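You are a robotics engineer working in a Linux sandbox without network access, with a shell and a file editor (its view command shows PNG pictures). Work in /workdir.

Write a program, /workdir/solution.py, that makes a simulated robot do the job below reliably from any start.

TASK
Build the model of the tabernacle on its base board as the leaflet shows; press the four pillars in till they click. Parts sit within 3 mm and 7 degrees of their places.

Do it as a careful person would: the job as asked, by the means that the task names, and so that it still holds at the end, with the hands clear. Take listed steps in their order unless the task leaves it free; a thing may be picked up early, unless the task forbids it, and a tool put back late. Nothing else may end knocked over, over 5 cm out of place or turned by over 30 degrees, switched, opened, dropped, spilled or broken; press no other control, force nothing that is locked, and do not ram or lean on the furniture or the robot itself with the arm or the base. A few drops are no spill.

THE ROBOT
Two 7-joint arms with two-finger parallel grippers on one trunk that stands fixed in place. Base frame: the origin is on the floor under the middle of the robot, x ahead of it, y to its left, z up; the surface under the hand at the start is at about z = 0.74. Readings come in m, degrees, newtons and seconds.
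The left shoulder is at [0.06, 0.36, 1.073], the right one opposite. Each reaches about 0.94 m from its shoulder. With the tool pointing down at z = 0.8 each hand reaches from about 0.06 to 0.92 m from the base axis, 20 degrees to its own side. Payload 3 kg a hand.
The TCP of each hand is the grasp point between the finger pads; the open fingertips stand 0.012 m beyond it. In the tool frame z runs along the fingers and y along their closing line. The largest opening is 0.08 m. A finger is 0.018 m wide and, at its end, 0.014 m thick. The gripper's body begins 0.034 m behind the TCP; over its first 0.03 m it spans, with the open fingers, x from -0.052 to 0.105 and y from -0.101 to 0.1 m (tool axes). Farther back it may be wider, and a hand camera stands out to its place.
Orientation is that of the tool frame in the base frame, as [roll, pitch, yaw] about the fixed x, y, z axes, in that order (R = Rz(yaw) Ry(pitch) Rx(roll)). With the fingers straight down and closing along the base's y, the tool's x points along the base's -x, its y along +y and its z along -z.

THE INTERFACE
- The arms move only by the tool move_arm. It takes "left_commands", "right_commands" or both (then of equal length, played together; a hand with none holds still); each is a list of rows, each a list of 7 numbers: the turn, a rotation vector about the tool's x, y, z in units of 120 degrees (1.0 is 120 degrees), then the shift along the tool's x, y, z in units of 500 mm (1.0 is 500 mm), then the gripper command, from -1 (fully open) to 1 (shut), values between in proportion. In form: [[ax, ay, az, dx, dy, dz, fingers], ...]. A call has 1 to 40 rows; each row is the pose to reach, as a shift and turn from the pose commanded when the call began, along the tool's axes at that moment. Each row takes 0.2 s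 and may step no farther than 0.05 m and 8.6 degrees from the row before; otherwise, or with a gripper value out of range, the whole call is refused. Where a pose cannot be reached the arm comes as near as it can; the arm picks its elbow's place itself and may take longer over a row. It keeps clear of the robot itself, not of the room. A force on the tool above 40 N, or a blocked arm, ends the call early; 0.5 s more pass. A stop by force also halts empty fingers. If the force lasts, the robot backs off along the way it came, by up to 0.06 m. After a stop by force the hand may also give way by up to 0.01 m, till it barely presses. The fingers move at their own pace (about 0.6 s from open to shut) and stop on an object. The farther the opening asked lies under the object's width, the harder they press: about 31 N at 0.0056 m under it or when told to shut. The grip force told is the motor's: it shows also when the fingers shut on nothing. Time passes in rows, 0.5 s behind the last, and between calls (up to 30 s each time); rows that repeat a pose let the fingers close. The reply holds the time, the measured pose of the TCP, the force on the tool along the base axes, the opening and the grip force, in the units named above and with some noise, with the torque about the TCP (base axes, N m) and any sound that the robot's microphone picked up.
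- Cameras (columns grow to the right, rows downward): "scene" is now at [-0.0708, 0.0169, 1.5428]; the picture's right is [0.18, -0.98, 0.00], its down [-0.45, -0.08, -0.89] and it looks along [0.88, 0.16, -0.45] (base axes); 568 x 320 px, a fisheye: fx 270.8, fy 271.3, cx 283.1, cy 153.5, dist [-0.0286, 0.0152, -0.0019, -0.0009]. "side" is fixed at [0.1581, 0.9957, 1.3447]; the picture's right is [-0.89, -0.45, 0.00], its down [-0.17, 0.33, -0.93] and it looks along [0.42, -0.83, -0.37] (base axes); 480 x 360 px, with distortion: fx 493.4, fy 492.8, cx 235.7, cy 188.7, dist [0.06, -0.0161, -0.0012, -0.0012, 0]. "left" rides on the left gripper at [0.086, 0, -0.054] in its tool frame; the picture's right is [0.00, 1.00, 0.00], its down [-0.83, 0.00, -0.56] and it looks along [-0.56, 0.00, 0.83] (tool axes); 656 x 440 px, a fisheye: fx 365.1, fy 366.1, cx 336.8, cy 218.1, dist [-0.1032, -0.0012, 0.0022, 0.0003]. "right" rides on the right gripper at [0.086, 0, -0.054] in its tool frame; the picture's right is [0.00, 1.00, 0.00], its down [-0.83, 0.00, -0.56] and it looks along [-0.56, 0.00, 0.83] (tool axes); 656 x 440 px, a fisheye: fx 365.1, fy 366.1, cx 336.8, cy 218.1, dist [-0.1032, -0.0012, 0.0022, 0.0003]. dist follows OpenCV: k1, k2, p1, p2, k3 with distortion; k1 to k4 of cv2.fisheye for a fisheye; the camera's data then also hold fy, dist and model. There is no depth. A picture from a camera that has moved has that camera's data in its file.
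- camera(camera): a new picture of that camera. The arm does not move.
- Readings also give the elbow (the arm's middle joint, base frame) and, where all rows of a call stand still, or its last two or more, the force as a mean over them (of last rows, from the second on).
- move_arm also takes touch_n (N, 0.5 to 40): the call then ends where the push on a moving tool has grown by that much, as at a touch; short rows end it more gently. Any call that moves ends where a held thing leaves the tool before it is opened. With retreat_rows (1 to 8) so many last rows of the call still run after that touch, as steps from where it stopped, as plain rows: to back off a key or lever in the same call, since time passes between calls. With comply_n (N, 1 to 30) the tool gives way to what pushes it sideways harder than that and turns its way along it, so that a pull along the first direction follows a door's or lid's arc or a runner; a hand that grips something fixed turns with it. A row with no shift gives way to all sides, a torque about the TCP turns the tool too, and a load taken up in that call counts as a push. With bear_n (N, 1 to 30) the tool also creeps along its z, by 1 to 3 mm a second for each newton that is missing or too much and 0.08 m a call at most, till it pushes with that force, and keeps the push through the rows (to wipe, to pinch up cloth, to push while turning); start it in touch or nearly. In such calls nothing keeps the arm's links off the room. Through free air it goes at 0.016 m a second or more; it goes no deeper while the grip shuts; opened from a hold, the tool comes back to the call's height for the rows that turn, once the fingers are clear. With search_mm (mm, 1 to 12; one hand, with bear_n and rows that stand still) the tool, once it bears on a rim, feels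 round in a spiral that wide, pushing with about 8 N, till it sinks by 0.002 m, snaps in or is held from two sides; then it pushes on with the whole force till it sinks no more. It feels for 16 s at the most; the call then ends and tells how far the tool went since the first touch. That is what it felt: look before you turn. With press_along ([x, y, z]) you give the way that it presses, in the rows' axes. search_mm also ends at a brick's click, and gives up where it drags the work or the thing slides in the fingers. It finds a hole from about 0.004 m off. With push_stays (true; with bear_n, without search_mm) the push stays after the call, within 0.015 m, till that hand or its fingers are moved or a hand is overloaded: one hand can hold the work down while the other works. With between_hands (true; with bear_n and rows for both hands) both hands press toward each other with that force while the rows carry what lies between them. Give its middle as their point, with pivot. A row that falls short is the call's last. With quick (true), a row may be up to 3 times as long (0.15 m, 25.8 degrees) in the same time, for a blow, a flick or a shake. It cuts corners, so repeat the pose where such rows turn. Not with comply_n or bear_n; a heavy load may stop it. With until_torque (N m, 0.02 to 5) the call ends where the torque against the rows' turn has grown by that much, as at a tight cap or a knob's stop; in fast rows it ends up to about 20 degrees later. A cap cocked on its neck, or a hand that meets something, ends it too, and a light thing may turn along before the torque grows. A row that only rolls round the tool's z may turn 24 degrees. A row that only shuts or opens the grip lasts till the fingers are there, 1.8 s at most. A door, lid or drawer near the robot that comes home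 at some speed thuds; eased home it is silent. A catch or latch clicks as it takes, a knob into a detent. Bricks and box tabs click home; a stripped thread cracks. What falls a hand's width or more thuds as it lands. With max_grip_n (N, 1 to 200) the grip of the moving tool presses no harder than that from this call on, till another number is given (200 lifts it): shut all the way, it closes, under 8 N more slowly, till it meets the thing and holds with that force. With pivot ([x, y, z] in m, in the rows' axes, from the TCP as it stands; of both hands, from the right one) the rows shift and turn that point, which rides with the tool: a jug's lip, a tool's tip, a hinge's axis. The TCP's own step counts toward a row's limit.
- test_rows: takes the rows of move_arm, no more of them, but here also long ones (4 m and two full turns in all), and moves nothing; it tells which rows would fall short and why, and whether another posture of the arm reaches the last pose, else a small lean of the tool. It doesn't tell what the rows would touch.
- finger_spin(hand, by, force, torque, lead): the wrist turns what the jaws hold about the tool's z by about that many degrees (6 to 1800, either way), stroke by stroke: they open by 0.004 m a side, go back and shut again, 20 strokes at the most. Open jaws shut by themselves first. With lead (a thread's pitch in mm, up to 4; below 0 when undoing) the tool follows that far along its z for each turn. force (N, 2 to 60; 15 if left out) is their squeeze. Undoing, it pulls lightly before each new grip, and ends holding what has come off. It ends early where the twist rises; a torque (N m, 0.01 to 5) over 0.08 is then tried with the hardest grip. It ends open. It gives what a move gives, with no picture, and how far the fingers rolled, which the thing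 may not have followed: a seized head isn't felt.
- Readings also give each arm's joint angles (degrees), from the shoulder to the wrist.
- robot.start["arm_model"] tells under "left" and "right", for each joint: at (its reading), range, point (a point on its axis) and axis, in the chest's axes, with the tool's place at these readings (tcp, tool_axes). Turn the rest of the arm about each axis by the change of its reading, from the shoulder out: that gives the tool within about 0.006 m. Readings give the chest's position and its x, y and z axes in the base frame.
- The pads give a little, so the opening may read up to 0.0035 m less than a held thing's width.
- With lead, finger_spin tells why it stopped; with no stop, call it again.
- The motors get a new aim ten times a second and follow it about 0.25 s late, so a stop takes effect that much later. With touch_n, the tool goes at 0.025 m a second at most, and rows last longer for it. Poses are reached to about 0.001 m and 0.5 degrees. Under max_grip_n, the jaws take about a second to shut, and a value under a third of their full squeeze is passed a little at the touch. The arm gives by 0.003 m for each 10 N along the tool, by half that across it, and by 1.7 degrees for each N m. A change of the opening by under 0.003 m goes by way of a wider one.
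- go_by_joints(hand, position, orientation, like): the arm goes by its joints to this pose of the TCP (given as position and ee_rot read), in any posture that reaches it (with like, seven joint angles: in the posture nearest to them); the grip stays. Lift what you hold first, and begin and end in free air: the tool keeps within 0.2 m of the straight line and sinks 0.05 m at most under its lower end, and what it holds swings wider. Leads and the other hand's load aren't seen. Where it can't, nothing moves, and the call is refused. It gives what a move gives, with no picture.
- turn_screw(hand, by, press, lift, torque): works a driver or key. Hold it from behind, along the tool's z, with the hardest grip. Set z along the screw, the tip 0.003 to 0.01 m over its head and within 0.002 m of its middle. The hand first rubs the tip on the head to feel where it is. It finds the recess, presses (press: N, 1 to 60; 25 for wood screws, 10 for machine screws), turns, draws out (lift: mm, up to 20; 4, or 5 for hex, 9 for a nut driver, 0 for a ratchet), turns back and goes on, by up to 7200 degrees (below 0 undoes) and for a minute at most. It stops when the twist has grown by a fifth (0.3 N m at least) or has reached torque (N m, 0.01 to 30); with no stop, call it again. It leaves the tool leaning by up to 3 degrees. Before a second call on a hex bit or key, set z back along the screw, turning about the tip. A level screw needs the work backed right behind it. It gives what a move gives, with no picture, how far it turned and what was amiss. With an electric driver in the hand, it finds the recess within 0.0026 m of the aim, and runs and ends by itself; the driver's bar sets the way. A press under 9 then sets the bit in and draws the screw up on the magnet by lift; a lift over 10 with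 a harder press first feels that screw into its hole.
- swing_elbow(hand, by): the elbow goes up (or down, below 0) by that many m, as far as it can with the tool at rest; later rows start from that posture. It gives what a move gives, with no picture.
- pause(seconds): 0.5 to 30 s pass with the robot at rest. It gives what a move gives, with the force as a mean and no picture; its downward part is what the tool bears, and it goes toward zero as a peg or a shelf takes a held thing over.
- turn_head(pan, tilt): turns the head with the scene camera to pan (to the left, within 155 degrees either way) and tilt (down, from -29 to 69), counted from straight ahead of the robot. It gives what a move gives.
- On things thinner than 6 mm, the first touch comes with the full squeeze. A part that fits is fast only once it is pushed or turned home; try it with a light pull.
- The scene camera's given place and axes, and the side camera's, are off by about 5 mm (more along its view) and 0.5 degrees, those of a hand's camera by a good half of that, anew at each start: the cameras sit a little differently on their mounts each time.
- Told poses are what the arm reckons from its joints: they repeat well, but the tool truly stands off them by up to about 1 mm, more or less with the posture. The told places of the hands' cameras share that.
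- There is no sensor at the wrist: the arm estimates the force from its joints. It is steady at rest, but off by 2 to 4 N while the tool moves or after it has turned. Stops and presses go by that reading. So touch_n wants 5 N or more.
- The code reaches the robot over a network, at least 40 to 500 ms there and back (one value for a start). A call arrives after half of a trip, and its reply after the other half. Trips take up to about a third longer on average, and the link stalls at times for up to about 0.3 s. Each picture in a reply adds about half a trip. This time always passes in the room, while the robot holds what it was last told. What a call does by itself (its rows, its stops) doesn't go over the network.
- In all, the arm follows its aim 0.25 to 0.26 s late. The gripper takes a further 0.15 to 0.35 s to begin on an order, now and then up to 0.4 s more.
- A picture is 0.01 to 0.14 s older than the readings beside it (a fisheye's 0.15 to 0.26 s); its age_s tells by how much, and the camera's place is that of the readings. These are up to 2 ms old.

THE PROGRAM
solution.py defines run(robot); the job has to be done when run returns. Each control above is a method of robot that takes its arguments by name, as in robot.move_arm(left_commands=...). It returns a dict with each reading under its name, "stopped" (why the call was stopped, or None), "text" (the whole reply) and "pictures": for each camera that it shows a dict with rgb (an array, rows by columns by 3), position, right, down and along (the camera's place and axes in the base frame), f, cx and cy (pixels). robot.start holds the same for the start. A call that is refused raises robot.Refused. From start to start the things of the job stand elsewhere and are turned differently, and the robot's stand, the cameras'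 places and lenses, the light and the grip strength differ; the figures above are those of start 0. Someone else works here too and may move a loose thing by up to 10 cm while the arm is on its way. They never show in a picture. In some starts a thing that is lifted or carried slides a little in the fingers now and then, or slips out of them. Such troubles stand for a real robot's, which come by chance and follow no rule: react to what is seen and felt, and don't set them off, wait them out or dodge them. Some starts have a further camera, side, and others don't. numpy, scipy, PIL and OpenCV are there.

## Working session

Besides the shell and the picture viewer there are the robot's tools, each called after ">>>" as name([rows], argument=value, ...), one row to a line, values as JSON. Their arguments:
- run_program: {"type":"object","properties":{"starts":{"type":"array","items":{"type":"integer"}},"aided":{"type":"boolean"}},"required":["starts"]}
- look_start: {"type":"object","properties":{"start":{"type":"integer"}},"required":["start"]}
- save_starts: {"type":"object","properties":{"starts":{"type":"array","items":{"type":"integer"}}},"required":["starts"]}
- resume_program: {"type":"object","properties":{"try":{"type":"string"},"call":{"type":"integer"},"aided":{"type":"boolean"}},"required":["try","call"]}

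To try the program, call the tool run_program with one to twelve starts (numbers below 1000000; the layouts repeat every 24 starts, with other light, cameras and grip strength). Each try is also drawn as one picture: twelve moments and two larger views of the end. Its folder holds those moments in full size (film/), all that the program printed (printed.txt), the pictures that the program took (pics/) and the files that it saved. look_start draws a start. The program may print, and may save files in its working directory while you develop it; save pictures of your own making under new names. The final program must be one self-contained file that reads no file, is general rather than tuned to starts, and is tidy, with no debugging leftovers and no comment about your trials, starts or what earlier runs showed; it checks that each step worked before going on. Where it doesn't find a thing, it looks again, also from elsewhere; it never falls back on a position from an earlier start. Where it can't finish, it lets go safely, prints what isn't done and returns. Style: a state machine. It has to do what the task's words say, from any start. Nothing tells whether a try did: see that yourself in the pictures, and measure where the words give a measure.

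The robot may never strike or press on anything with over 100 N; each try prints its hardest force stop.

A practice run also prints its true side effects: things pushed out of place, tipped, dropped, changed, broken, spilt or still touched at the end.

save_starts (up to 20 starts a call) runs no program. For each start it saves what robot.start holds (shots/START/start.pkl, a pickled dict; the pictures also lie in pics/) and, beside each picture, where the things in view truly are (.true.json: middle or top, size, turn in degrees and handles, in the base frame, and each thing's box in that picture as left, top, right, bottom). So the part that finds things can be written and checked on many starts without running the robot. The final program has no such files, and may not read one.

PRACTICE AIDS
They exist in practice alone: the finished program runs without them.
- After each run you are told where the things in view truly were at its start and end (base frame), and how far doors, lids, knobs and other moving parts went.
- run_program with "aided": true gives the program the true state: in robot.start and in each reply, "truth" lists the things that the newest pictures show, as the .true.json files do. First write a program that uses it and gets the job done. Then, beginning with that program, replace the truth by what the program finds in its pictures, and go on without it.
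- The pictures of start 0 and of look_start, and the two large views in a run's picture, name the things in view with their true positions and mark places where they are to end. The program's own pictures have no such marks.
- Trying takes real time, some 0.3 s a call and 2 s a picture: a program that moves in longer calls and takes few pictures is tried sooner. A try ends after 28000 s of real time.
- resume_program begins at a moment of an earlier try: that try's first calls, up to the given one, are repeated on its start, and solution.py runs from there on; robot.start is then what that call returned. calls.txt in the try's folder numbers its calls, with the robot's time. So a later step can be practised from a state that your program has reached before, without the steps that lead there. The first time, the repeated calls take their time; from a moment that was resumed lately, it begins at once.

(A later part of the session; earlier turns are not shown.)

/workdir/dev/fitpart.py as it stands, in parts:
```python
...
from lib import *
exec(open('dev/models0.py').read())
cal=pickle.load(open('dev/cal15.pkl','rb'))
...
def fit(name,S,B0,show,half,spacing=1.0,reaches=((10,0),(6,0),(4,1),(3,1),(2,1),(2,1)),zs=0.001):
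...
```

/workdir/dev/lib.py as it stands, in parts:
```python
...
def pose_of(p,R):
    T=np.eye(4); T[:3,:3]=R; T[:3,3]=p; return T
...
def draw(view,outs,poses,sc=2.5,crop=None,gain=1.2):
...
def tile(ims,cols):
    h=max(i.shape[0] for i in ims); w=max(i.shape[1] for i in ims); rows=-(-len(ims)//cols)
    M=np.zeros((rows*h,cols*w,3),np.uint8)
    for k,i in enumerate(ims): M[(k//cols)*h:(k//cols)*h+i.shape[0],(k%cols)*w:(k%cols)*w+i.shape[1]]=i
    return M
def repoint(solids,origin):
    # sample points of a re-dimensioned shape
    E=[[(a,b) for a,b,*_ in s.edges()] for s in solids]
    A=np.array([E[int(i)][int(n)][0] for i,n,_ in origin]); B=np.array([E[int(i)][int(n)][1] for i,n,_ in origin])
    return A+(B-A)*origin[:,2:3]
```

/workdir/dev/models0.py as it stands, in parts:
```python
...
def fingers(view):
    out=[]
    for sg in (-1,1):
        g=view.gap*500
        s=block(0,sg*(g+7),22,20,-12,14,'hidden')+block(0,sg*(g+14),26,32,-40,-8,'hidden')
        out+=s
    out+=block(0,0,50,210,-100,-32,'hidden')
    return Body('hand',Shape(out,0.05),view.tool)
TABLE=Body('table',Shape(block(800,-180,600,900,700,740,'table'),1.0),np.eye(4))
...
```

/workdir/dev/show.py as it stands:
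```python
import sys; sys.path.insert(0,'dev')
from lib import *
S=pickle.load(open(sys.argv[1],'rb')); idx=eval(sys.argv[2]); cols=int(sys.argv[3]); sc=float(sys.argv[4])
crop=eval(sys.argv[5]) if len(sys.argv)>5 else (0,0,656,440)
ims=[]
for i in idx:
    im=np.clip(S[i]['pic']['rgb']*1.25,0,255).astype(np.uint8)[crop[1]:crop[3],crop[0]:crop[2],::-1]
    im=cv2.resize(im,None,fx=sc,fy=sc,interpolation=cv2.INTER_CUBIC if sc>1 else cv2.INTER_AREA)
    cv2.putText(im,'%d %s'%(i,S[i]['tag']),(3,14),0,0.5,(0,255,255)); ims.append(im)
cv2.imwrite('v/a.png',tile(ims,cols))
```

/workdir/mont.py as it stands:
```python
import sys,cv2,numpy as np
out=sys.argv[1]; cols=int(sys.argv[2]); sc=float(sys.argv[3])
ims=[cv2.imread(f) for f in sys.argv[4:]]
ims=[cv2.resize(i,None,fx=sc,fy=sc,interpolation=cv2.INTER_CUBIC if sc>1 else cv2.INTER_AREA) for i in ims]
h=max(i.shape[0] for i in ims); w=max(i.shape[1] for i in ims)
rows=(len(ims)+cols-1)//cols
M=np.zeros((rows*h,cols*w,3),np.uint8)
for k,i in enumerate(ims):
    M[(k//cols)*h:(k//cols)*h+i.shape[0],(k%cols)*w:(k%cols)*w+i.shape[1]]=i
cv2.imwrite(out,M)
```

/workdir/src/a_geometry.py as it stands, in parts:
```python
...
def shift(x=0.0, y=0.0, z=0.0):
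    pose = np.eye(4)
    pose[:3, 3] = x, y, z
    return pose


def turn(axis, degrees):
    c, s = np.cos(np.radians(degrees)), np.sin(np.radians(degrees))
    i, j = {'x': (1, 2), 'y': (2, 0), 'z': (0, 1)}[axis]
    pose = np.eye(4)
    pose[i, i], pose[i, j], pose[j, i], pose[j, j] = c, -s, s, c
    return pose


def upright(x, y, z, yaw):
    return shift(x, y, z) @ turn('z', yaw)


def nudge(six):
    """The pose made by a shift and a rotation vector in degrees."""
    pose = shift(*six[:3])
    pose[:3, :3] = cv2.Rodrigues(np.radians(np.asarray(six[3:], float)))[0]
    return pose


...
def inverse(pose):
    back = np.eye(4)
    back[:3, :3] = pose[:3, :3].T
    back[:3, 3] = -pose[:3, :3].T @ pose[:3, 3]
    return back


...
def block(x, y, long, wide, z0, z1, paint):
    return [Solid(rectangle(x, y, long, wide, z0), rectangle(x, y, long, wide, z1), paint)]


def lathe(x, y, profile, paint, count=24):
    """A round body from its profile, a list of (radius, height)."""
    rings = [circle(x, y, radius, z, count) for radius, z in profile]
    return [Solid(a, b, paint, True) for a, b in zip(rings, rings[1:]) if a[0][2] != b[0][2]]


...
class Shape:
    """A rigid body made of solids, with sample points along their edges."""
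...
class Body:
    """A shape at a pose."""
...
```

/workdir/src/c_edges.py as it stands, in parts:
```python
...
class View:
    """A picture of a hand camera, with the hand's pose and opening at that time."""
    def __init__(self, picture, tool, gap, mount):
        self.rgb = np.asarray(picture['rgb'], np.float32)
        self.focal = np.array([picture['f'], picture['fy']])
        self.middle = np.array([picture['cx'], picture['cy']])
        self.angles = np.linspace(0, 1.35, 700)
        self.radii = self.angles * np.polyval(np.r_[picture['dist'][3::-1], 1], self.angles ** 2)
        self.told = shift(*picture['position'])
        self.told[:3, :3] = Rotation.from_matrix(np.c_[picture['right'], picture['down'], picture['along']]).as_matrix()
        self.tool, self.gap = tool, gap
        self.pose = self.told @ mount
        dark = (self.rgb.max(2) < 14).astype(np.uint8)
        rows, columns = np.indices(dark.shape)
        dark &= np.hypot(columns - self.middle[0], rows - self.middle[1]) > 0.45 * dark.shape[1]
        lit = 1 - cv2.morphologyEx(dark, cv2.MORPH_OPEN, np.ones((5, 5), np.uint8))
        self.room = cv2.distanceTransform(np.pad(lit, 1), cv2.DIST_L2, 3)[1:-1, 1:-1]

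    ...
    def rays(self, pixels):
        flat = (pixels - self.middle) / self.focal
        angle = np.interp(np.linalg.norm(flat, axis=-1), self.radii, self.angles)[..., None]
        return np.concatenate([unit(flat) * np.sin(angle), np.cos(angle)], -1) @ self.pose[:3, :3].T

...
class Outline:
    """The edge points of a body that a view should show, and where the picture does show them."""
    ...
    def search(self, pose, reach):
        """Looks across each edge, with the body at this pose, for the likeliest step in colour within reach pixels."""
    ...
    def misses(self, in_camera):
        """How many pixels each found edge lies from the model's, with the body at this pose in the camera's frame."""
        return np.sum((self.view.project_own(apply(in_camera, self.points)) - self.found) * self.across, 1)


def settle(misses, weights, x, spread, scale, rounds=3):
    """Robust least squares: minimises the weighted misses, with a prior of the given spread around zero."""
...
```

View /workdir/v/a.png

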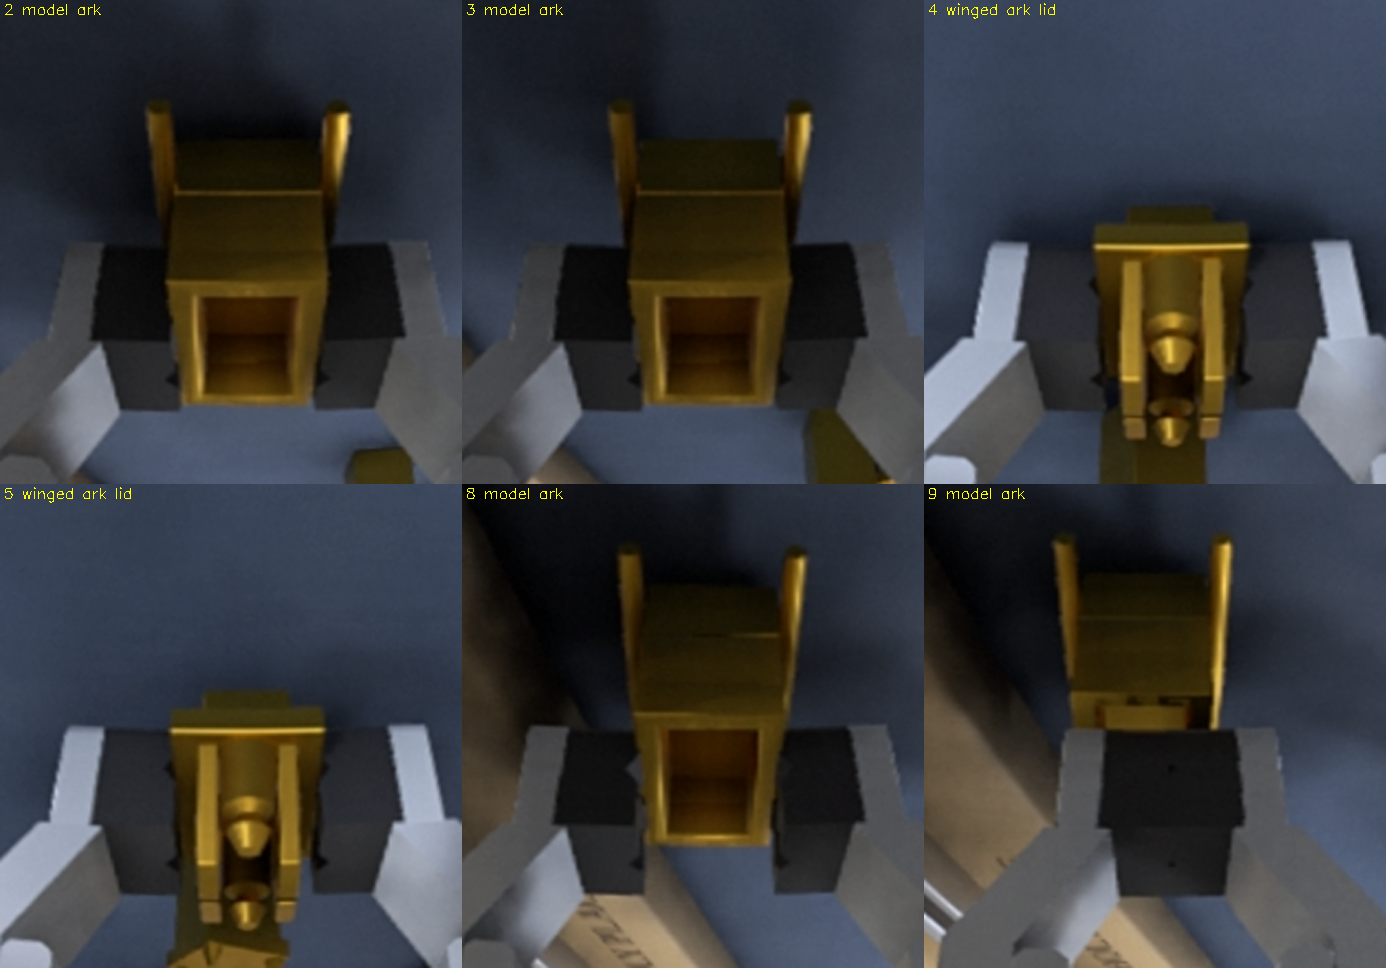

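>>> run_program(starts=[30,31,32,33,34,35,36,37], aided=true)

```text
start 30: the program ran to its end; ended at 491 s after 340 calls; force stops 0; side effects: none; picture: runs/011_start30/film.png
truly, at the start (base frame, m): model base board middle [0.751, -0.101, 0.755], turned -89.0 degrees; model ark middle [0.573, 0.118, 0.752], turned 168.0 degrees; winged ark lid middle [0.629, -0.492, 0.753], turned 132.0 degrees; incense altar middle [0.644, -0.245, 0.757], turned -139.0 degrees; showbread table middle [0.631, -0.097, 0.756], turned 54.0 degrees; seven-branched lampstand middle [0.805, -0.372, 0.764], turned 52.0 degrees; laver foot middle [0.578, -0.032, 0.753], turned -114.0 degrees; laver basin middle [0.93, -0.441, 0.749], turned 121.0 degrees; bronze altar middle [0.711, -0.351, 0.757], turned 82.0 degrees; fire grate middle [0.562, -0.198, 0.754], turned -165.0 degrees; end wall panel middle [0.716, 0.161, 0.783], turned -83.0 degrees; short wall panel middle [0.647, 0.153, 0.783], turned -83.0 degrees; short wall panel middle [0.751, 0.165, 0.783], turned -83.0 degrees; long wall panel middle [0.681, 0.157, 0.783], turned -83.0 degrees; long wall panel middle [0.785, 0.17, 0.783], turned -83.0 degrees; purple veil panel middle [0.82, 0.174, 0.78], turned -83.0 degrees
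truly, at the end (base frame, m): model base board middle [0.751, -0.101, 0.755], turned -89.0 degrees; model ark middle [0.573, 0.118, 0.752], turned 168.0 degrees; winged ark lid middle [0.629, -0.492, 0.753], turned 132.0 degrees; incense altar middle [0.643, -0.244, 0.757], turned -139.0 degrees; showbread table middle [0.622, -0.101, 0.756], turned 55.0 degrees; seven-branched lampstand middle [0.805, -0.372, 0.764], turned 52.0 degrees; laver foot middle [0.578, -0.03, 0.753], turned -114.0 degrees; laver basin middle [0.93, -0.441, 0.749], turned 121.0 degrees; bronze altar middle [0.711, -0.351, 0.757], turned 82.0 degrees; fire grate middle [0.563, -0.199, 0.754], turned -108.0 degrees; end wall panel middle [0.716, 0.161, 0.783], turned -83.0 degrees; short wall panel middle [0.647, 0.153, 0.783], turned -83.0 degrees; short wall panel middle [0.751, 0.165, 0.783], turned -83.0 degrees; long wall panel middle [0.681, 0.157, 0.783], turned -83.0 degrees; long wall panel middle [0.785, 0.17, 0.783], turned -83.0 degrees; purple veil panel middle [0.82, 0.174, 0.78], turned -83.0 degrees

start 31: the program ran to its end; ended at 453 s after 349 calls; force stops 1, the hardest at 40 N; side effects: none; picture: runs/011_start31/film.png
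truly, at the start (base frame, m): model base board middle [0.755, -0.208, 0.755], turned -90.0 degrees; model ark middle [0.616, -0.199, 0.752], turned 67.0 degrees; winged ark lid middle [0.785, -0.426, 0.753], turned 18.0 degrees; incense altar middle [0.612, -0.426, 0.757], turned -148.0 degrees; showbread table middle [0.59, -0.347, 0.756], turned 127.0 degrees; seven-branched lampstand middle [0.588, -0.029, 0.764], turned 44.0 degrees; laver foot middle [0.703, -0.003, 0.753], turned 87.0 degrees; laver basin middle [0.704, -0.587, 0.749], turned -4.0 degrees; bronze altar middle [0.793, -0.568, 0.757], turned 81.0 degrees; fire grate middle [0.607, -0.483, 0.754], turned -94.0 degrees; end wall panel middle [0.708, 0.081, 0.783], turned -84.0 degrees; short wall panel middle [0.638, 0.073, 0.783], turned -84.0 degrees; short wall panel middle [0.743, 0.084, 0.783], turned -84.0 degrees; long wall panel middle [0.673, 0.077, 0.783], turned -84.0 degrees; long wall panel middle [0.778, 0.088, 0.783], turned -84.0 degrees; purple veil panel middle [0.812, 0.092, 0.78], turned -84.0 degrees
truly, at the end (base frame, m): model base board middle [0.756, -0.208, 0.755], turned -90.0 degrees; model ark middle [0.616, -0.199, 0.752], turned 67.0 degrees; winged ark lid middle [0.785, -0.426, 0.753], turned 18.0 degrees; incense altar middle [0.612, -0.426, 0.757], turned -148.0 degrees; showbread table middle [0.656, -0.269, 0.756], turned 139.0 degrees; seven-branched lampstand middle [0.588, -0.029, 0.764], turned 44.0 degrees; laver foot middle [0.703, -0.003, 0.753], turned 87.0 degrees; laver basin middle [0.704, -0.587, 0.749], turned -4.0 degrees; bronze altar middle [0.793, -0.568, 0.757], turned 81.0 degrees; fire grate middle [0.607, -0.483, 0.754], turned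 -94.0 degrees; end wall panel middle [0.708, 0.081, 0.783], turned -84.0 degrees; short wall panel middle [0.638, 0.073, 0.783], turned -84.0 degrees; short wall panel middle [0.743, 0.084, 0.783], turned -84.0 degrees; long wall panel middle [0.673, 0.077, 0.783], turned -84.0 degrees; long wall panel middle [0.778, 0.088, 0.783], turned -84.0 degrees; purple veil panel middle [0.812, 0.092, 0.78], turned -84.0 degrees

start 32: the program ran to its end; ended at 426 s after 342 calls; force stops 0; side effects: none; picture: runs/011_start32/film.png
truly, at the start (base frame, m): model base board middle [0.755, -0.158, 0.755], turned -90.0 degrees; model ark middle [0.618, -0.196, 0.752], turned 2.0 degrees; winged ark lid middle [0.89, -0.457, 0.753], turned -1.0 degrees; incense altar middle [0.625, -0.093, 0.757], turned 14.0 degrees; showbread table middle [0.833, -0.457, 0.756], turned -179.0 degrees; seven-branched lampstand middle [0.568, -0.406, 0.764], turned -84.0 degrees; laver foot middle [0.645, -0.137, 0.753], turned 84.0 degrees; laver basin middle [0.771, -0.398, 0.749], turned 54.0 degrees; bronze altar middle [0.665, -0.515, 0.757], turned 31.0 degrees; fire grate middle [0.779, -0.475, 0.754], turned 116.0 degrees; end wall panel middle [0.661, 0.108, 0.783], turned -94.0 degrees; short wall panel middle [0.591, 0.113, 0.783], turned -94.0 degrees; short wall panel middle [0.696, 0.106, 0.783], turned -94.0 degrees; long wall panel middle [0.626, 0.11, 0.783], turned -94.0 degrees; long wall panel middle [0.73, 0.103, 0.783], turned -94.0 degrees; purple veil panel middle [0.765, 0.101, 0.78], turned -94.0 degrees
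truly, at the end (base frame, m): model base board middle [0.755, -0.158, 0.755], turned -90.0 degrees; model ark middle [0.618, -0.196, 0.752], turned 2.0 degrees; winged ark lid middle [0.89, -0.457, 0.753], turned -1.0 degrees; incense altar middle [0.626, -0.093, 0.757], turned 14.0 degrees; showbread table middle [0.833, -0.457, 0.756], turned -179.0 degrees; seven-branched lampstand middle [0.568, -0.406, 0.764], turned -84.0 degrees; laver foot middle [0.646, -0.136, 0.753], turned 84.0 degrees; laver basin middle [0.771, -0.398, 0.749], turned 54.0 degrees; bronze altar middle [0.665, -0.515, 0.757], turned 31.0 degrees; fire grate middle [0.779, -0.475, 0.754], turned 116.0 degrees; end wall panel middle [0.661, 0.108, 0.783], turned -94.0 degrees; short wall panel middle [0.591, 0.113, 0.783], turned -94.0 degrees; short wall panel middle [0.696, 0.106, 0.783], turned -94.0 degrees; long wall panel middle [0.626, 0.11, 0.783], turned -94.0 degrees; long wall panel middle [0.73, 0.103, 0.783], turned -94.0 degrees; purple veil panel middle [0.765, 0.101, 0.78], turned -94.0 degrees

start 33: the program ran to its end; ended at 421 s after 341 calls; force stops 0; side effects: none; picture: runs/011_start33/film.png
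truly, at the start (base frame, m): model base board middle [0.755, -0.158, 0.755], turned -90.0 degrees; model ark middle [0.607, -0.094, 0.752], turned 133.0 degrees; winged ark lid middle [0.766, -0.406, 0.753], turned 40.0 degrees; incense altar middle [0.621, -0.153, 0.757], turned 145.0 degrees; showbread table middle [0.604, -0.027, 0.756], turned 52.0 degrees; seven-branched lampstand middle [0.714, -0.443, 0.764], turned -43.0 degrees; laver foot middle [0.57, 0.102, 0.753], turned 154.0 degrees; laver basin middle [0.743, -0.519, 0.749], turned -151.0 degrees; bronze altar middle [0.668, -0.528, 0.757], turned -75.0 degrees; fire grate middle [0.849, -0.526, 0.754], turned 15.0 degrees; end wall panel middle [0.765, 0.113, 0.783], turned -90.0 degrees; short wall panel middle [0.695, 0.112, 0.783], turned -90.0 degrees; short wall panel middle [0.8, 0.113, 0.783], turned -90.0 degrees; long wall panel middle [0.73, 0.113, 0.783], turned -90.0 degrees; long wall panel middle [0.835, 0.114, 0.783], turned -90.0 degrees; purple veil panel middle [0.87, 0.114, 0.78], turned -90.0 degrees
truly, at the end (base frame, m): model base board middle [0.755, -0.158, 0.755], turned -90.0 degrees; model ark middle [0.607, -0.094, 0.752], turned 133.0 degrees; winged ark lid middle [0.766, -0.406, 0.753], turned 40.0 degrees; incense altar middle [0.623, -0.155, 0.757], turned 145.0 degrees; showbread table middle [0.604, -0.027, 0.756], turned 52.0 degrees; seven-branched lampstand middle [0.714, -0.443, 0.764], turned -43.0 degrees; laver foot middle [0.57, 0.102, 0.753], turned 154.0 degrees; laver basin middle [0.743, -0.519, 0.749], turned -151.0 degrees; bronze altar middle [0.668, -0.528, 0.757], turned -75.0 degrees; fire grate middle [0.849, -0.526, 0.754], turned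 15.0 degrees; end wall panel middle [0.765, 0.113, 0.783], turned -90.0 degrees; short wall panel middle [0.695, 0.112, 0.783], turned -90.0 degrees; short wall panel middle [0.8, 0.113, 0.783], turned -90.0 degrees; long wall panel middle [0.73, 0.113, 0.783], turned -90.0 degrees; long wall panel middle [0.835, 0.114, 0.783], turned -90.0 degrees; purple veil panel middle [0.87, 0.114, 0.78], turned -90.0 degrees

start 34: the program ran to its end; ended at 457 s after 303 calls; force stops 5, the hardest at 40 N; side effects: none; picture: runs/011_start34/film.png
truly, at the start (base frame, m): model base board middle [0.732, -0.178, 0.755], turned -91.0 degrees; model ark middle [0.582, -0.102, 0.752], turned 170.0 degrees; winged ark lid middle [0.592, -0.299, 0.753], turned -156.0 degrees; incense altar middle [0.593, 0.143, 0.757], turned 122.0 degrees; showbread table middle [0.773, -0.421, 0.756], turned 47.0 degrees; seven-branched lampstand middle [0.576, -0.247, 0.764], turned -159.0 degrees; laver foot middle [0.568, -0.172, 0.753], turned -56.0 degrees; laver basin middle [0.836, -0.55, 0.749], turned -78.0 degrees; bronze altar middle [0.817, -0.478, 0.757], turned 92.0 degrees; fire grate middle [0.726, -0.529, 0.754], turned -160.0 degrees; end wall panel middle [0.74, 0.117, 0.783], turned -99.0 degrees; short wall panel middle [0.671, 0.128, 0.783], turned -99.0 degrees; short wall panel middle [0.775, 0.111, 0.783], turned -99.0 degrees; long wall panel middle [0.706, 0.122, 0.783], turned -99.0 degrees; long wall panel middle [0.809, 0.105, 0.783], turned -99.0 degrees; purple veil panel middle [0.844, 0.099, 0.78], turned -99.0 degrees
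truly, at the end (base frame, m): model base board middle [0.732, -0.178, 0.755], turned -91.0 degrees; model ark middle [0.582, -0.102, 0.752], turned 170.0 degrees; winged ark lid middle [0.592, -0.3, 0.753], turned -156.0 degrees; incense altar middle [0.593, 0.143, 0.757], turned 122.0 degrees; showbread table middle [0.773, -0.421, 0.756], turned 47.0 degrees; seven-branched lampstand middle [0.576, -0.245, 0.764], turned -159.0 degrees; laver foot middle [0.63, -0.197, 0.753], turned -57.0 degrees; laver basin middle [0.836, -0.55, 0.749], turned -78.0 degrees; bronze altar middle [0.817, -0.478, 0.757], turned 92.0 degrees; fire grate middle [0.726, -0.529, 0.754], turned -160.0 degrees; end wall panel middle [0.74, 0.117, 0.783], turned -99.0 degrees; short wall panel middle [0.671, 0.128, 0.783], turned -99.0 degrees; short wall panel middle [0.775, 0.111, 0.783], turned -99.0 degrees; long wall panel middle [0.706, 0.122, 0.783], turned -99.0 degrees; long wall panel middle [0.809, 0.105, 0.783], turned -99.0 degrees; purple veil panel middle [0.844, 0.099, 0.78], turned -99.0 degrees

start 35: the program ran to its end; ended at 478 s after 341 calls; force stops 0; side effects: none; picture: runs/011_start35/film.png
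truly, at the start (base frame, m): model base board middle [0.734, -0.116, 0.755], turned -92.0 degrees; model ark middle [0.597, 0.063, 0.752], turned -138.0 degrees; winged ark lid middle [0.702, -0.462, 0.753], turned 64.0 degrees; incense altar middle [0.597, -0.263, 0.757], turned 143.0 degrees; showbread table middle [0.753, -0.371, 0.756], turned 61.0 degrees; seven-branched lampstand middle [0.58, -0.072, 0.764], turned 157.0 degrees; laver foot middle [0.563, 0.207, 0.753], turned -90.0 degrees; laver basin middle [0.878, -0.461, 0.749], turned -15.0 degrees; bronze altar middle [0.801, -0.454, 0.757], turned -65.0 degrees; fire grate middle [0.595, -0.161, 0.754], turned 50.0 degrees; end wall panel middle [0.699, 0.186, 0.783], turned -90.0 degrees; short wall panel middle [0.629, 0.185, 0.783], turned -90.0 degrees; short wall panel middle [0.734, 0.186, 0.783], turned -90.0 degrees; long wall panel middle [0.664, 0.186, 0.783], turned -90.0 degrees; long wall panel middle [0.769, 0.186, 0.783], turned -90.0 degrees; purple veil panel middle [0.804, 0.186, 0.78], turned -90.0 degrees
truly, at the end (base frame, m): model base board middle [0.734, -0.116, 0.755], turned -92.0 degrees; model ark middle [0.597, 0.063, 0.752], turned -138.0 degrees; winged ark lid middle [0.702, -0.462, 0.753], turned 64.0 degrees; incense altar middle [0.597, -0.263, 0.757], turned 143.0 degrees; showbread table middle [0.753, -0.371, 0.756], turned 61.0 degrees; seven-branched lampstand middle [0.58, -0.072, 0.764], turned 157.0 degrees; laver foot middle [0.563, 0.207, 0.753], turned -90.0 degrees; laver basin middle [0.878, -0.461, 0.749], turned -15.0 degrees; bronze altar middle [0.801, -0.454, 0.757], turned -65.0 degrees; fire grate middle [0.615, -0.18, 0.754], turned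 18.0 degrees; end wall panel middle [0.699, 0.186, 0.783], turned -90.0 degrees; short wall panel middle [0.629, 0.185, 0.783], turned -90.0 degrees; short wall panel middle [0.734, 0.186, 0.783], turned -90.0 degrees; long wall panel middle [0.664, 0.186, 0.783], turned -90.0 degrees; long wall panel middle [0.769, 0.186, 0.783], turned -90.0 degrees; purple veil panel middle [0.804, 0.186, 0.78], turned -90.0 degrees

start 36: the program ran to its end; ended at 443 s after 345 calls; force stops 0; side effects: none; picture: runs/011_start36/film.png
truly, at the start (base frame, m): model base board middle [0.744, -0.128, 0.755], turned -85.0 degrees; model ark middle [0.568, 0.087, 0.752], turned -70.0 degrees; winged ark lid middle [0.766, -0.421, 0.753], turned 134.0 degrees; incense altar middle [0.559, -0.097, 0.757], turned 55.0 degrees; showbread table middle [0.545, -0.029, 0.756], turned 8.0 degrees; seven-branched lampstand middle [0.835, -0.405, 0.764], turned 169.0 degrees; laver foot middle [0.584, 0.222, 0.753], turned 20.0 degrees; laver basin middle [0.815, -0.473, 0.749], turned 166.0 degrees; bronze altar middle [0.587, -0.203, 0.757], turned 141.0 degrees; fire grate middle [0.619, -0.401, 0.754], turned 71.0 degrees; end wall panel middle [0.719, 0.142, 0.783], turned -84.0 degrees; short wall panel middle [0.649, 0.135, 0.783], turned -84.0 degrees; short wall panel middle [0.754, 0.146, 0.783], turned -84.0 degrees; long wall panel middle [0.684, 0.139, 0.783], turned -84.0 degrees; long wall panel middle [0.789, 0.15, 0.783], turned -84.0 degrees; purple veil panel middle [0.823, 0.153, 0.78], turned -84.0 degrees
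truly, at the end (base frame, m): model base board middle [0.744, -0.128, 0.755], turned -85.0 degrees; model ark middle [0.568, 0.087, 0.752], turned -70.0 degrees; winged ark lid middle [0.766, -0.421, 0.753], turned 134.0 degrees; incense altar middle [0.559, -0.098, 0.757], turned 55.0 degrees; showbread table middle [0.545, -0.029, 0.756], turned 8.0 degrees; seven-branched lampstand middle [0.835, -0.405, 0.764], turned 169.0 degrees; laver foot middle [0.584, 0.222, 0.753], turned 20.0 degrees; laver basin middle [0.815, -0.473, 0.749], turned 166.0 degrees; bronze altar middle [0.597, -0.141, 0.757], turned 136.0 degrees; fire grate middle [0.619, -0.401, 0.754], turned 71.0 degrees; end wall panel middle [0.719, 0.142, 0.783], turned -84.0 degrees; short wall panel middle [0.649, 0.135, 0.783], turned -84.0 degrees; short wall panel middle [0.754, 0.146, 0.783], turned -84.0 degrees; long wall panel middle [0.684, 0.139, 0.783], turned -84.0 degrees; long wall panel middle [0.789, 0.15, 0.783], turned -84.0 degrees; purple veil panel middle [0.823, 0.153, 0.78], turned -84.0 degrees

start 37: the program ran to its end; ended at 406 s after 317 calls; force stops 2, the hardest at 46 N; side effects: none; picture: runs/011_start37/film.png
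truly, at the start (base frame, m): model base board middle [0.753, -0.152, 0.755], turned -93.0 degrees; model ark middle [0.622, -0.179, 0.752], turned 9.0 degrees; winged ark lid middle [0.574, -0.173, 0.753], turned 37.0 degrees; incense altar middle [0.618, -0.094, 0.757], turned 118.0 degrees; showbread table middle [0.671, -0.54, 0.756], turned 165.0 degrees; seven-branched lampstand middle [0.691, -0.37, 0.764], turned -178.0 degrees; laver foot middle [0.585, -0.055, 0.753], turned 47.0 degrees; laver basin middle [0.785, -0.409, 0.749], turned 147.0 degrees; bronze altar middle [0.567, -0.262, 0.757], turned 132.0 degrees; fire grate middle [0.884, -0.45, 0.754], turned -90.0 degrees; end wall panel middle [0.715, 0.129, 0.783], turned -81.0 degrees; short wall panel middle [0.646, 0.117, 0.783], turned -81.0 degrees; short wall panel middle [0.749, 0.134, 0.783], turned -81.0 degrees; long wall panel middle [0.68, 0.123, 0.783], turned -81.0 degrees; long wall panel middle [0.784, 0.14, 0.783], turned -81.0 degrees; purple veil panel middle [0.818, 0.146, 0.78], turned -81.0 degrees
truly, at the end (base frame, m): model base board middle [0.753, -0.152, 0.755], turned -93.0 degrees; model ark middle [0.622, -0.179, 0.752], turned 9.0 degrees; winged ark lid middle [0.574, -0.116, 0.753], turned 38.0 degrees; incense altar middle [0.617, -0.095, 0.757], turned 119.0 degrees; showbread table middle [0.671, -0.54, 0.756], turned 165.0 degrees; seven-branched lampstand middle [0.68, -0.374, 0.764], turned -178.0 degrees; laver foot middle [0.585, -0.056, 0.753], turned 46.0 degrees; laver basin middle [0.785, -0.409, 0.749], turned 147.0 degrees; bronze altar middle [0.567, -0.262, 0.757], turned 132.0 degrees; fire grate middle [0.884, -0.45, 0.754], turned -90.0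 degrees; end wall panel middle [0.715, 0.129, 0.783], turned -81.0 degrees; short wall panel middle [0.646, 0.117, 0.783], turned -81.0 degrees; short wall panel middle [0.749, 0.134, 0.783], turned -81.0 degrees; long wall panel middle [0.68, 0.123, 0.783], turned -81.0 degrees; long wall panel middle [0.784, 0.14, 0.783], turned -81.0 degrees; purple veil panel middle [0.818, 0.146, 0.78], turned -81.0 degrees
```

```bash
cd /workdir; for d in runs/011_*; do echo == $d; cut -c1-330 $d/out.txt; done
```

```text
== runs/011_start30
1 showbrea ['leg4 t6.9 gap 17.4>17.9 [] p[ -1. -60.  87.]', "leg5 t8.1 gap 17.9>0.0 ['stopped in row 2 (right hand): the held thing left'] p[  7. -58.  88.]"] dz 99.0 d[ -3. -61.   0.] yaw 1 tilt 0
4 fire gra ['leg6 t10.2 gap 15.6>0.0 [] p[ 1. -0. 88.]'] dz 99.0 d[ 1. -1.  0.] yaw 42 tilt 0
6 MOVED showbrea [-5. 56.  0.]
== runs/011_start31
0 MOVED showbrea [59. 74.  0.]
0 showbrea [] dz 3.9 d[0. 0. 0.] yaw 0 tilt 0
5 showbrea ['leg0 t0.9 gap 17.2>17.8 [] p[-1. -0. 27.]', 'leg1 t2.1 gap 17.8>17.2 [] p[-0. -0. 47.]'] dz 1.9 d[1. 2. 0.] yaw 0 tilt 0
13 showbrea [] dz 4.6 d[0. 0. 0.] yaw 0 tilt 0
19 showbrea [] dz 11.4 d[2. 2. 0.] yaw -1 tilt 0
== runs/011_start32
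12 incense  [] dz 2.9 d[1. 0. 0.] yaw 0 tilt 0
== runs/011_start33

== runs/011_start34
1 winged a ['leg0 t1.1 gap 17.4>17.1 [] p[-0. -0. 25.]'] dz -0.1 d[0. 0. 0.] yaw 0 tilt 0
4 winged a ['leg5 t8.7 gap 17.4>17.1 [] p[ 60. -60.  86.]'] dz 0.1 d[0. 0. 0.] yaw 0 tilt 0
6 MOVED laver fo [ 62. -25.   0.]
9 MOVED laver fo [ 62. -25.   0.]
12 MOVED laver fo [ 62. -25.   0.]
15 MOVED laver fo [ 62. -25.   0.]
18 MOVED laver fo [ 62. -25.   0.]
== runs/011_start35
1 fire gra ['leg6 t10.0 gap 15.4>0.0 [] p[ 0.  0. 89.]'] dz 99.0 d[ 21. -18.   0.] yaw -32 tilt 0
8 seven-br ['leg6 t9.7 gap 13.0>12.8 [] p[ 0. -0. 89.]'] dz 4.8 d[0. 0. 0.] yaw 0 tilt 0
15 incense  ['leg3 t4.9 gap 13.6>13.3 [] p[ 0. 60. 88.]'] dz -0.6 d[-1. -1.  0.] yaw 0 tilt 0
== runs/011_start36
1 MOVED bronze a [ 5. 66.  0.]
== runs/011_start37
3 winged a ['leg3 t4.1 gap 16.9>0.0 [] p[-0. 60. 85.]'] dz 99.0 d[-1. 57.  0.] yaw 1 tilt 0
4 seven-br [] dz 21.4 d[-8.  0.  0.] yaw 0 tilt 0
8 winged a ['leg2 t2.8 gap 16.9>17.7 [] p[-0. -0. 86.]', 'leg3 t4.0 gap 17.7>16.9 [] p[-0. 61. 85.]'] dz 0.3 d[0. 0. 0.] yaw 0 tilt 0
9 seven-br [] dz 23.6 d[-3. -4.  0.] yaw 0 tilt 0
10 incense  [] dz 3.7 d[-1. -1.  0.] yaw 1 tilt 0
13 winged a ['leg0 t1.0 gap 17.2>16.9 [] p[ 0. -0. 25.]'] dz 0.0 d[0. 0. 0.] yaw 0 tilt 0
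```

```bash
cd /workdir
python dev/show.py runs/007_start15/shots.pkl "[0,1,7,11,12,13,21,22,31]" 3 0.72
```

```text
(no output)
```

View /workdir/v/a.png

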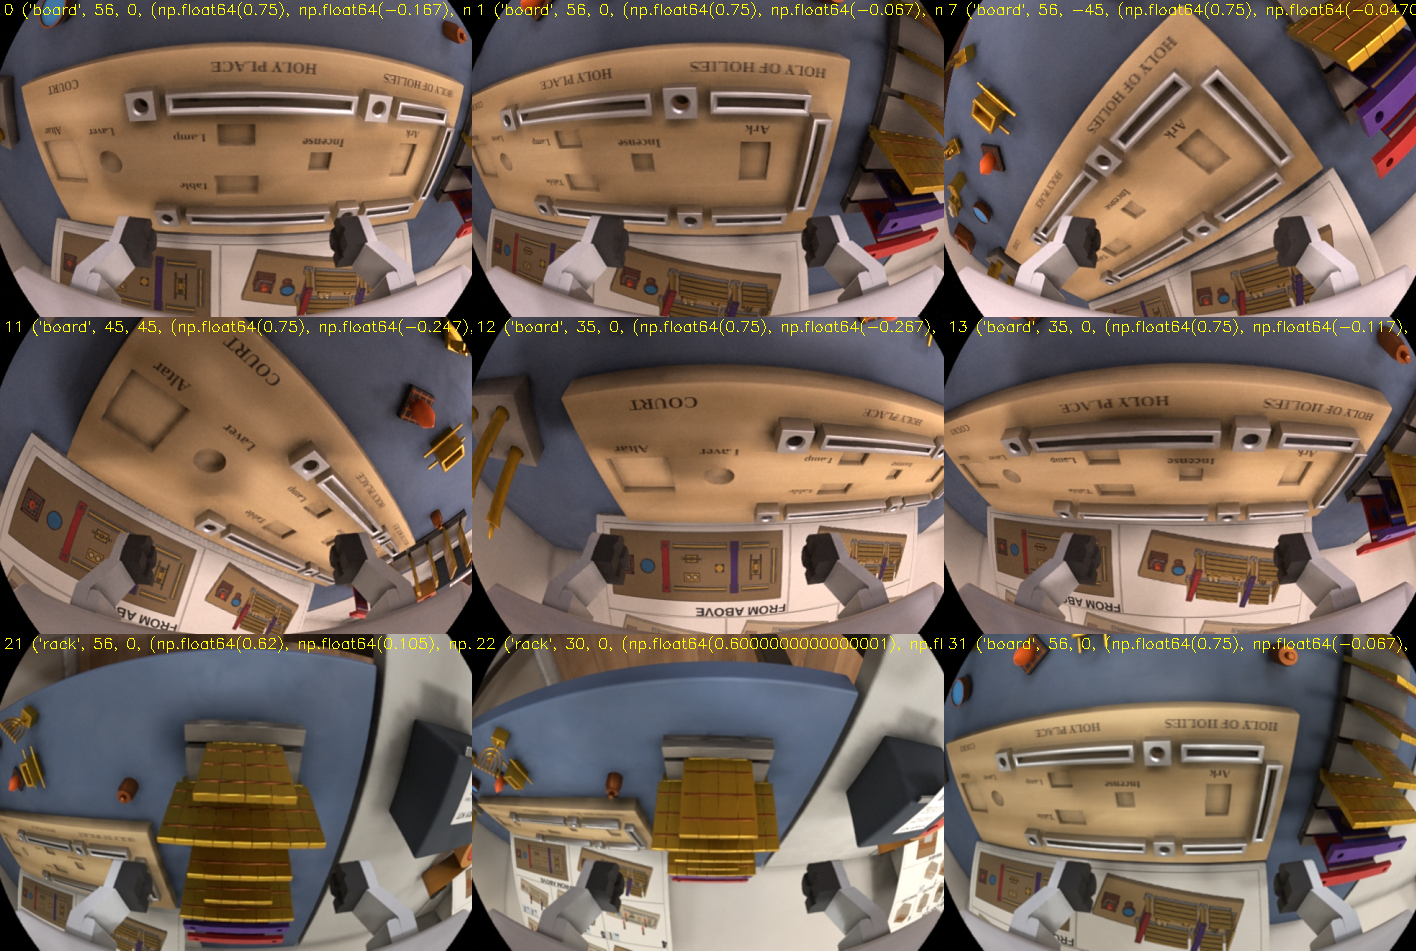

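```bash
cd /workdir && cat > dev/fitleaf.py <<'EOF'
import sys; sys.path.insert(0,'dev')
from lib import *
import json
exec(open('dev/models0.py').read())
def load(f):
    j=json.load(open(f[:-4]+'.json')); 
    if 'position' not in j: j=list(j.values())[0]
    j['rgb']=cv2.imread(f)[...,::-1]; return j
print(open('runs/005_start0/pics/003_right.json').read())
P=[load('runs/005_start0/pics/%03d_right.png'%k) for k in (3,6,8,10,12,15,17,26,28,30)]
CAM=np.eye(4); CAM[:3,:3]=np.array([[0,1,0],[-.829,0,-.559],[-.559,0,.829]]).T; CAM[:3,3]=[.086,0,-.054]
V=[]
for p in P:
    v=View(p,np.eye(4),0.08,np.eye(4)); v.tool=v.told@inverse(CAM); V.append(v)
v=V[0]
for px in [(335,812),(338,100),(1115,148),(1117,765)]:
    r=v.rays(np.array([655.5-px[0]/2,439.5-px[1]/2])); print(r, v.eye+r*(0.74-v.eye[2])/r[2])
def mk(x): return shift(x[0],x[1],0.74+x[6])@turn('z',x[2])@turn('y',x[3])
def sh(x): return Shape(block(1,0,2,x[4],0,x[5],'paper'),6*MM)
a=v.eye+v.rays(np.array([655.5-335/2,439.5-812/2]))*1; 
x0=np.array([0.862,-0.115,0,20,350,330,0.]); x=np.zeros(7+6)
for reach in (30,20,12,8,5,3,2):
    X=x0+x[:7]; S=sh(X)
    for v in V: v.pose=v.told@nudge(x[7:])
    O=[Outline(v,Body('l',S,mk(X)),[TABLE,fingers(v),Body('b',Shape(block(0,0,150,364,0,19,'wood'),1),shift(.755,-.108,.74))]).search(mk(X),reach) for v in V]
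    def mis(x):
        X=x0+x[:7]; Pn=repoint(block(1,0,2,X[4],0,X[5],'paper'),S.origin); r=[]
        for o,v in zip(O,V): o.points=Pn[o.index]; r.append(o.misses(inverse(v.told@nudge(x[7:]))@mk(X)))
        return np.concatenate(r)
    w=np.concatenate([o.weight for o in O])
    x,sd=settle(mis,w*.5,x,[.02,.02,3,10,50,50,.001]+[.002]*3+[.3]*3,max(.7,reach/2),5)
    r=mis(x); print(x0+x[:7],np.mean((abs(r)<1)&(w>0)))
cv2.imwrite('v/a.png',tile([draw(V[i],[O[i]],[mk(x0+x[:7])],1) for i in (0,2,5,8)],2))
EOF
python dev/fitleaf.py
```

```text
{"position": [0.6592, -0.1076, 1.021], "right": [0.0006, 1.0, 0.0009], "down": [0.3747, -0.0011, 0.9272], "along": [0.9272, -0.0001, -0.3747], "f": 365.1, "cx": 336.8, "cy": 218.1, "fy": 366.1, "dist": [-0.1032, -0.0012, 0.0022, 0.0003], "model": "fisheye", "age_s": 0.177}
[ 0.534  0.402 -0.743] [0.861 0.044 0.74 ]
[0.909 0.399 0.125] [-1.386 -1.005  0.74 ]
[ 0.772 -0.627  0.103] [-1.452  1.605  0.74 ]
[ 0.451 -0.626 -0.636] [ 0.858 -0.384  0.74 ]
[  0.855  -0.122   2.512  25.837 339.162 335.632   0.004] 0.13095238095238096
[  0.836  -0.121   1.125  29.008 336.079 336.67    0.004] 0.15895953757225434
[  0.841  -0.121  -0.599  28.457 335.621 347.176   0.   ] 0.17054263565891473
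[  0.84   -0.123  -1.262  27.949 334.012 354.118  -0.001] 0.2323008849557522
[  0.841  -0.124  -1.592  27.708 333.345 353.309   0.   ] 0.275626423690205
[  0.842  -0.125  -1.712  27.609 333.379 353.182   0.   ] 0.3439635535307517
[  0.842  -0.126  -1.72   27.582 333.404 354.208   0.   ] 0.3764172335600907
```

View /workdir/v/a.png

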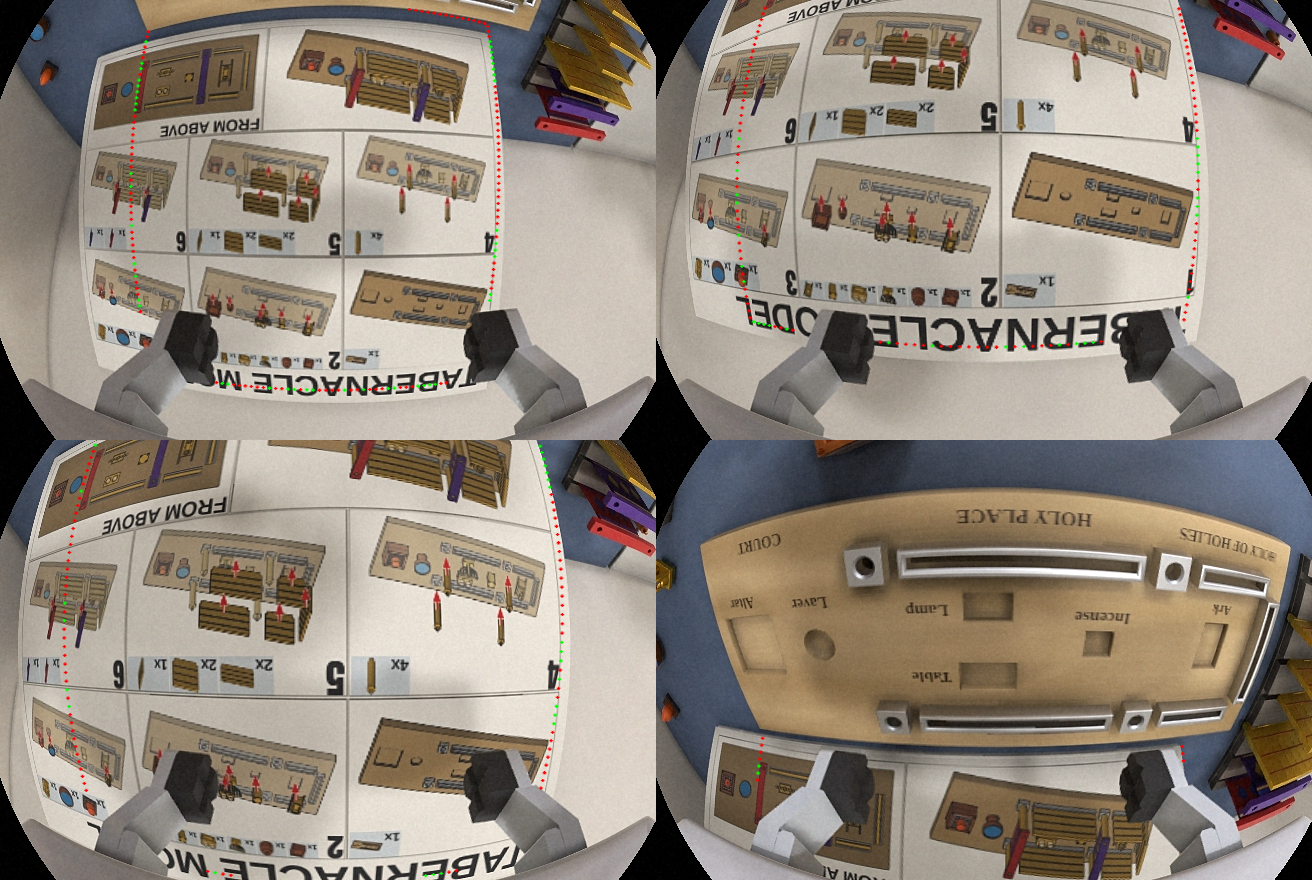

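```bash
cd /workdir && sed -i 's/x0=np.array(\[0.862,-0.115,0,20,350,330,0.\])/x0=np.array([0.86,-0.17,0,24,428,358,0.])/; s/for reach in (30,20,12,8,5,3,2)/for reach in (6,5,4,3,2,2)/; s/10,50,50,.001\]/10,50,50,.005]/' dev/fitleaf.py && python dev/fitleaf.py | tail -3
cat > dev/fitpil.py <<'EOF'
import sys; sys.path.insert(0,'dev'); sys.argv.append('x')
exec(open('dev/fitpart.py').read().split("if __name__")[0])
S8=pickle.load(open('runs/008_start15/shots.pkl','rb'))
def m_pillar(d): return lathe(0,0,[(d['r0'],0),(d['r1'],d['z0']),(d['r1'],d['z1']),(d['r'],d['z1']),(d['r'],d['z2']),(d['cr'],d['z3']),(d['cr'],d['z4']),(d['pr'],d['z4']),(d['pr'],d['z5']),(0.9,d['h'])],'gold')
D_pillar=dict(r0=3.2,z0=2,r1=4,z1=10,r=6,z2=73,cr=7.3,z3=78,z4=80,pr=2.5,z5=88,h=92)
pil=np.array([0.6995,-0.4327,0.742])+turn('z',-16)[:3,:3]@np.array([-0.021,0.021,0])
# hand-fixed views: express them as if the hand were still at the grasp
T0=pose_of(S8[2]['p'],S8[2]['R']); S=[]
for i in (3,4,7):
    s=dict(S8[i]); s['pic']=dict(s['pic']); s['pic']['position']=S8[2]['pic']['position']
    for k in ('right','down','along'): s['pic'][k]=S8[2]['pic'][k]
    s['p'],s['R']=S8[2]['p'],S8[2]['R']; S.append(s)
ims=fit('pillar',S+[S8[2]],upright(*pil,0),(0,1,2),110)
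cv2.imwrite('v/b.png',tile(ims,3))
print(T0[:3,3],pil)
EOF
python dev/fitpil.py; python mont.py v/c.png 1 0.9 v/a.png v/b.png
```

```text
[  0.853  -0.17   -0.312  24.402 422.449 351.191   0.001] 0.7442326980942828
[  0.854  -0.17   -0.288  24.301 421.784 350.573   0.003] 0.7275229357798165
[  0.854  -0.17   -0.289  24.268 421.667 350.427   0.003] 0.7376599634369287
pillar 556 inl 0.75 med 0.19 [ 1.1    0.882 -0.334 -0.081]
   {'r0': 2.6, 'z0': 1.9, 'r1': 3.9, 'z1': 9.8, 'r': 6.0, 'z2': 73.0, 'cr': 7.4, 'z3': 78.0, 'z4': 79.5, 'pr': 2.6, 'z5': 88.0, 'h': 92.0}
[ 0.685 -0.406  0.808] [ 0.685 -0.407  0.742]
```

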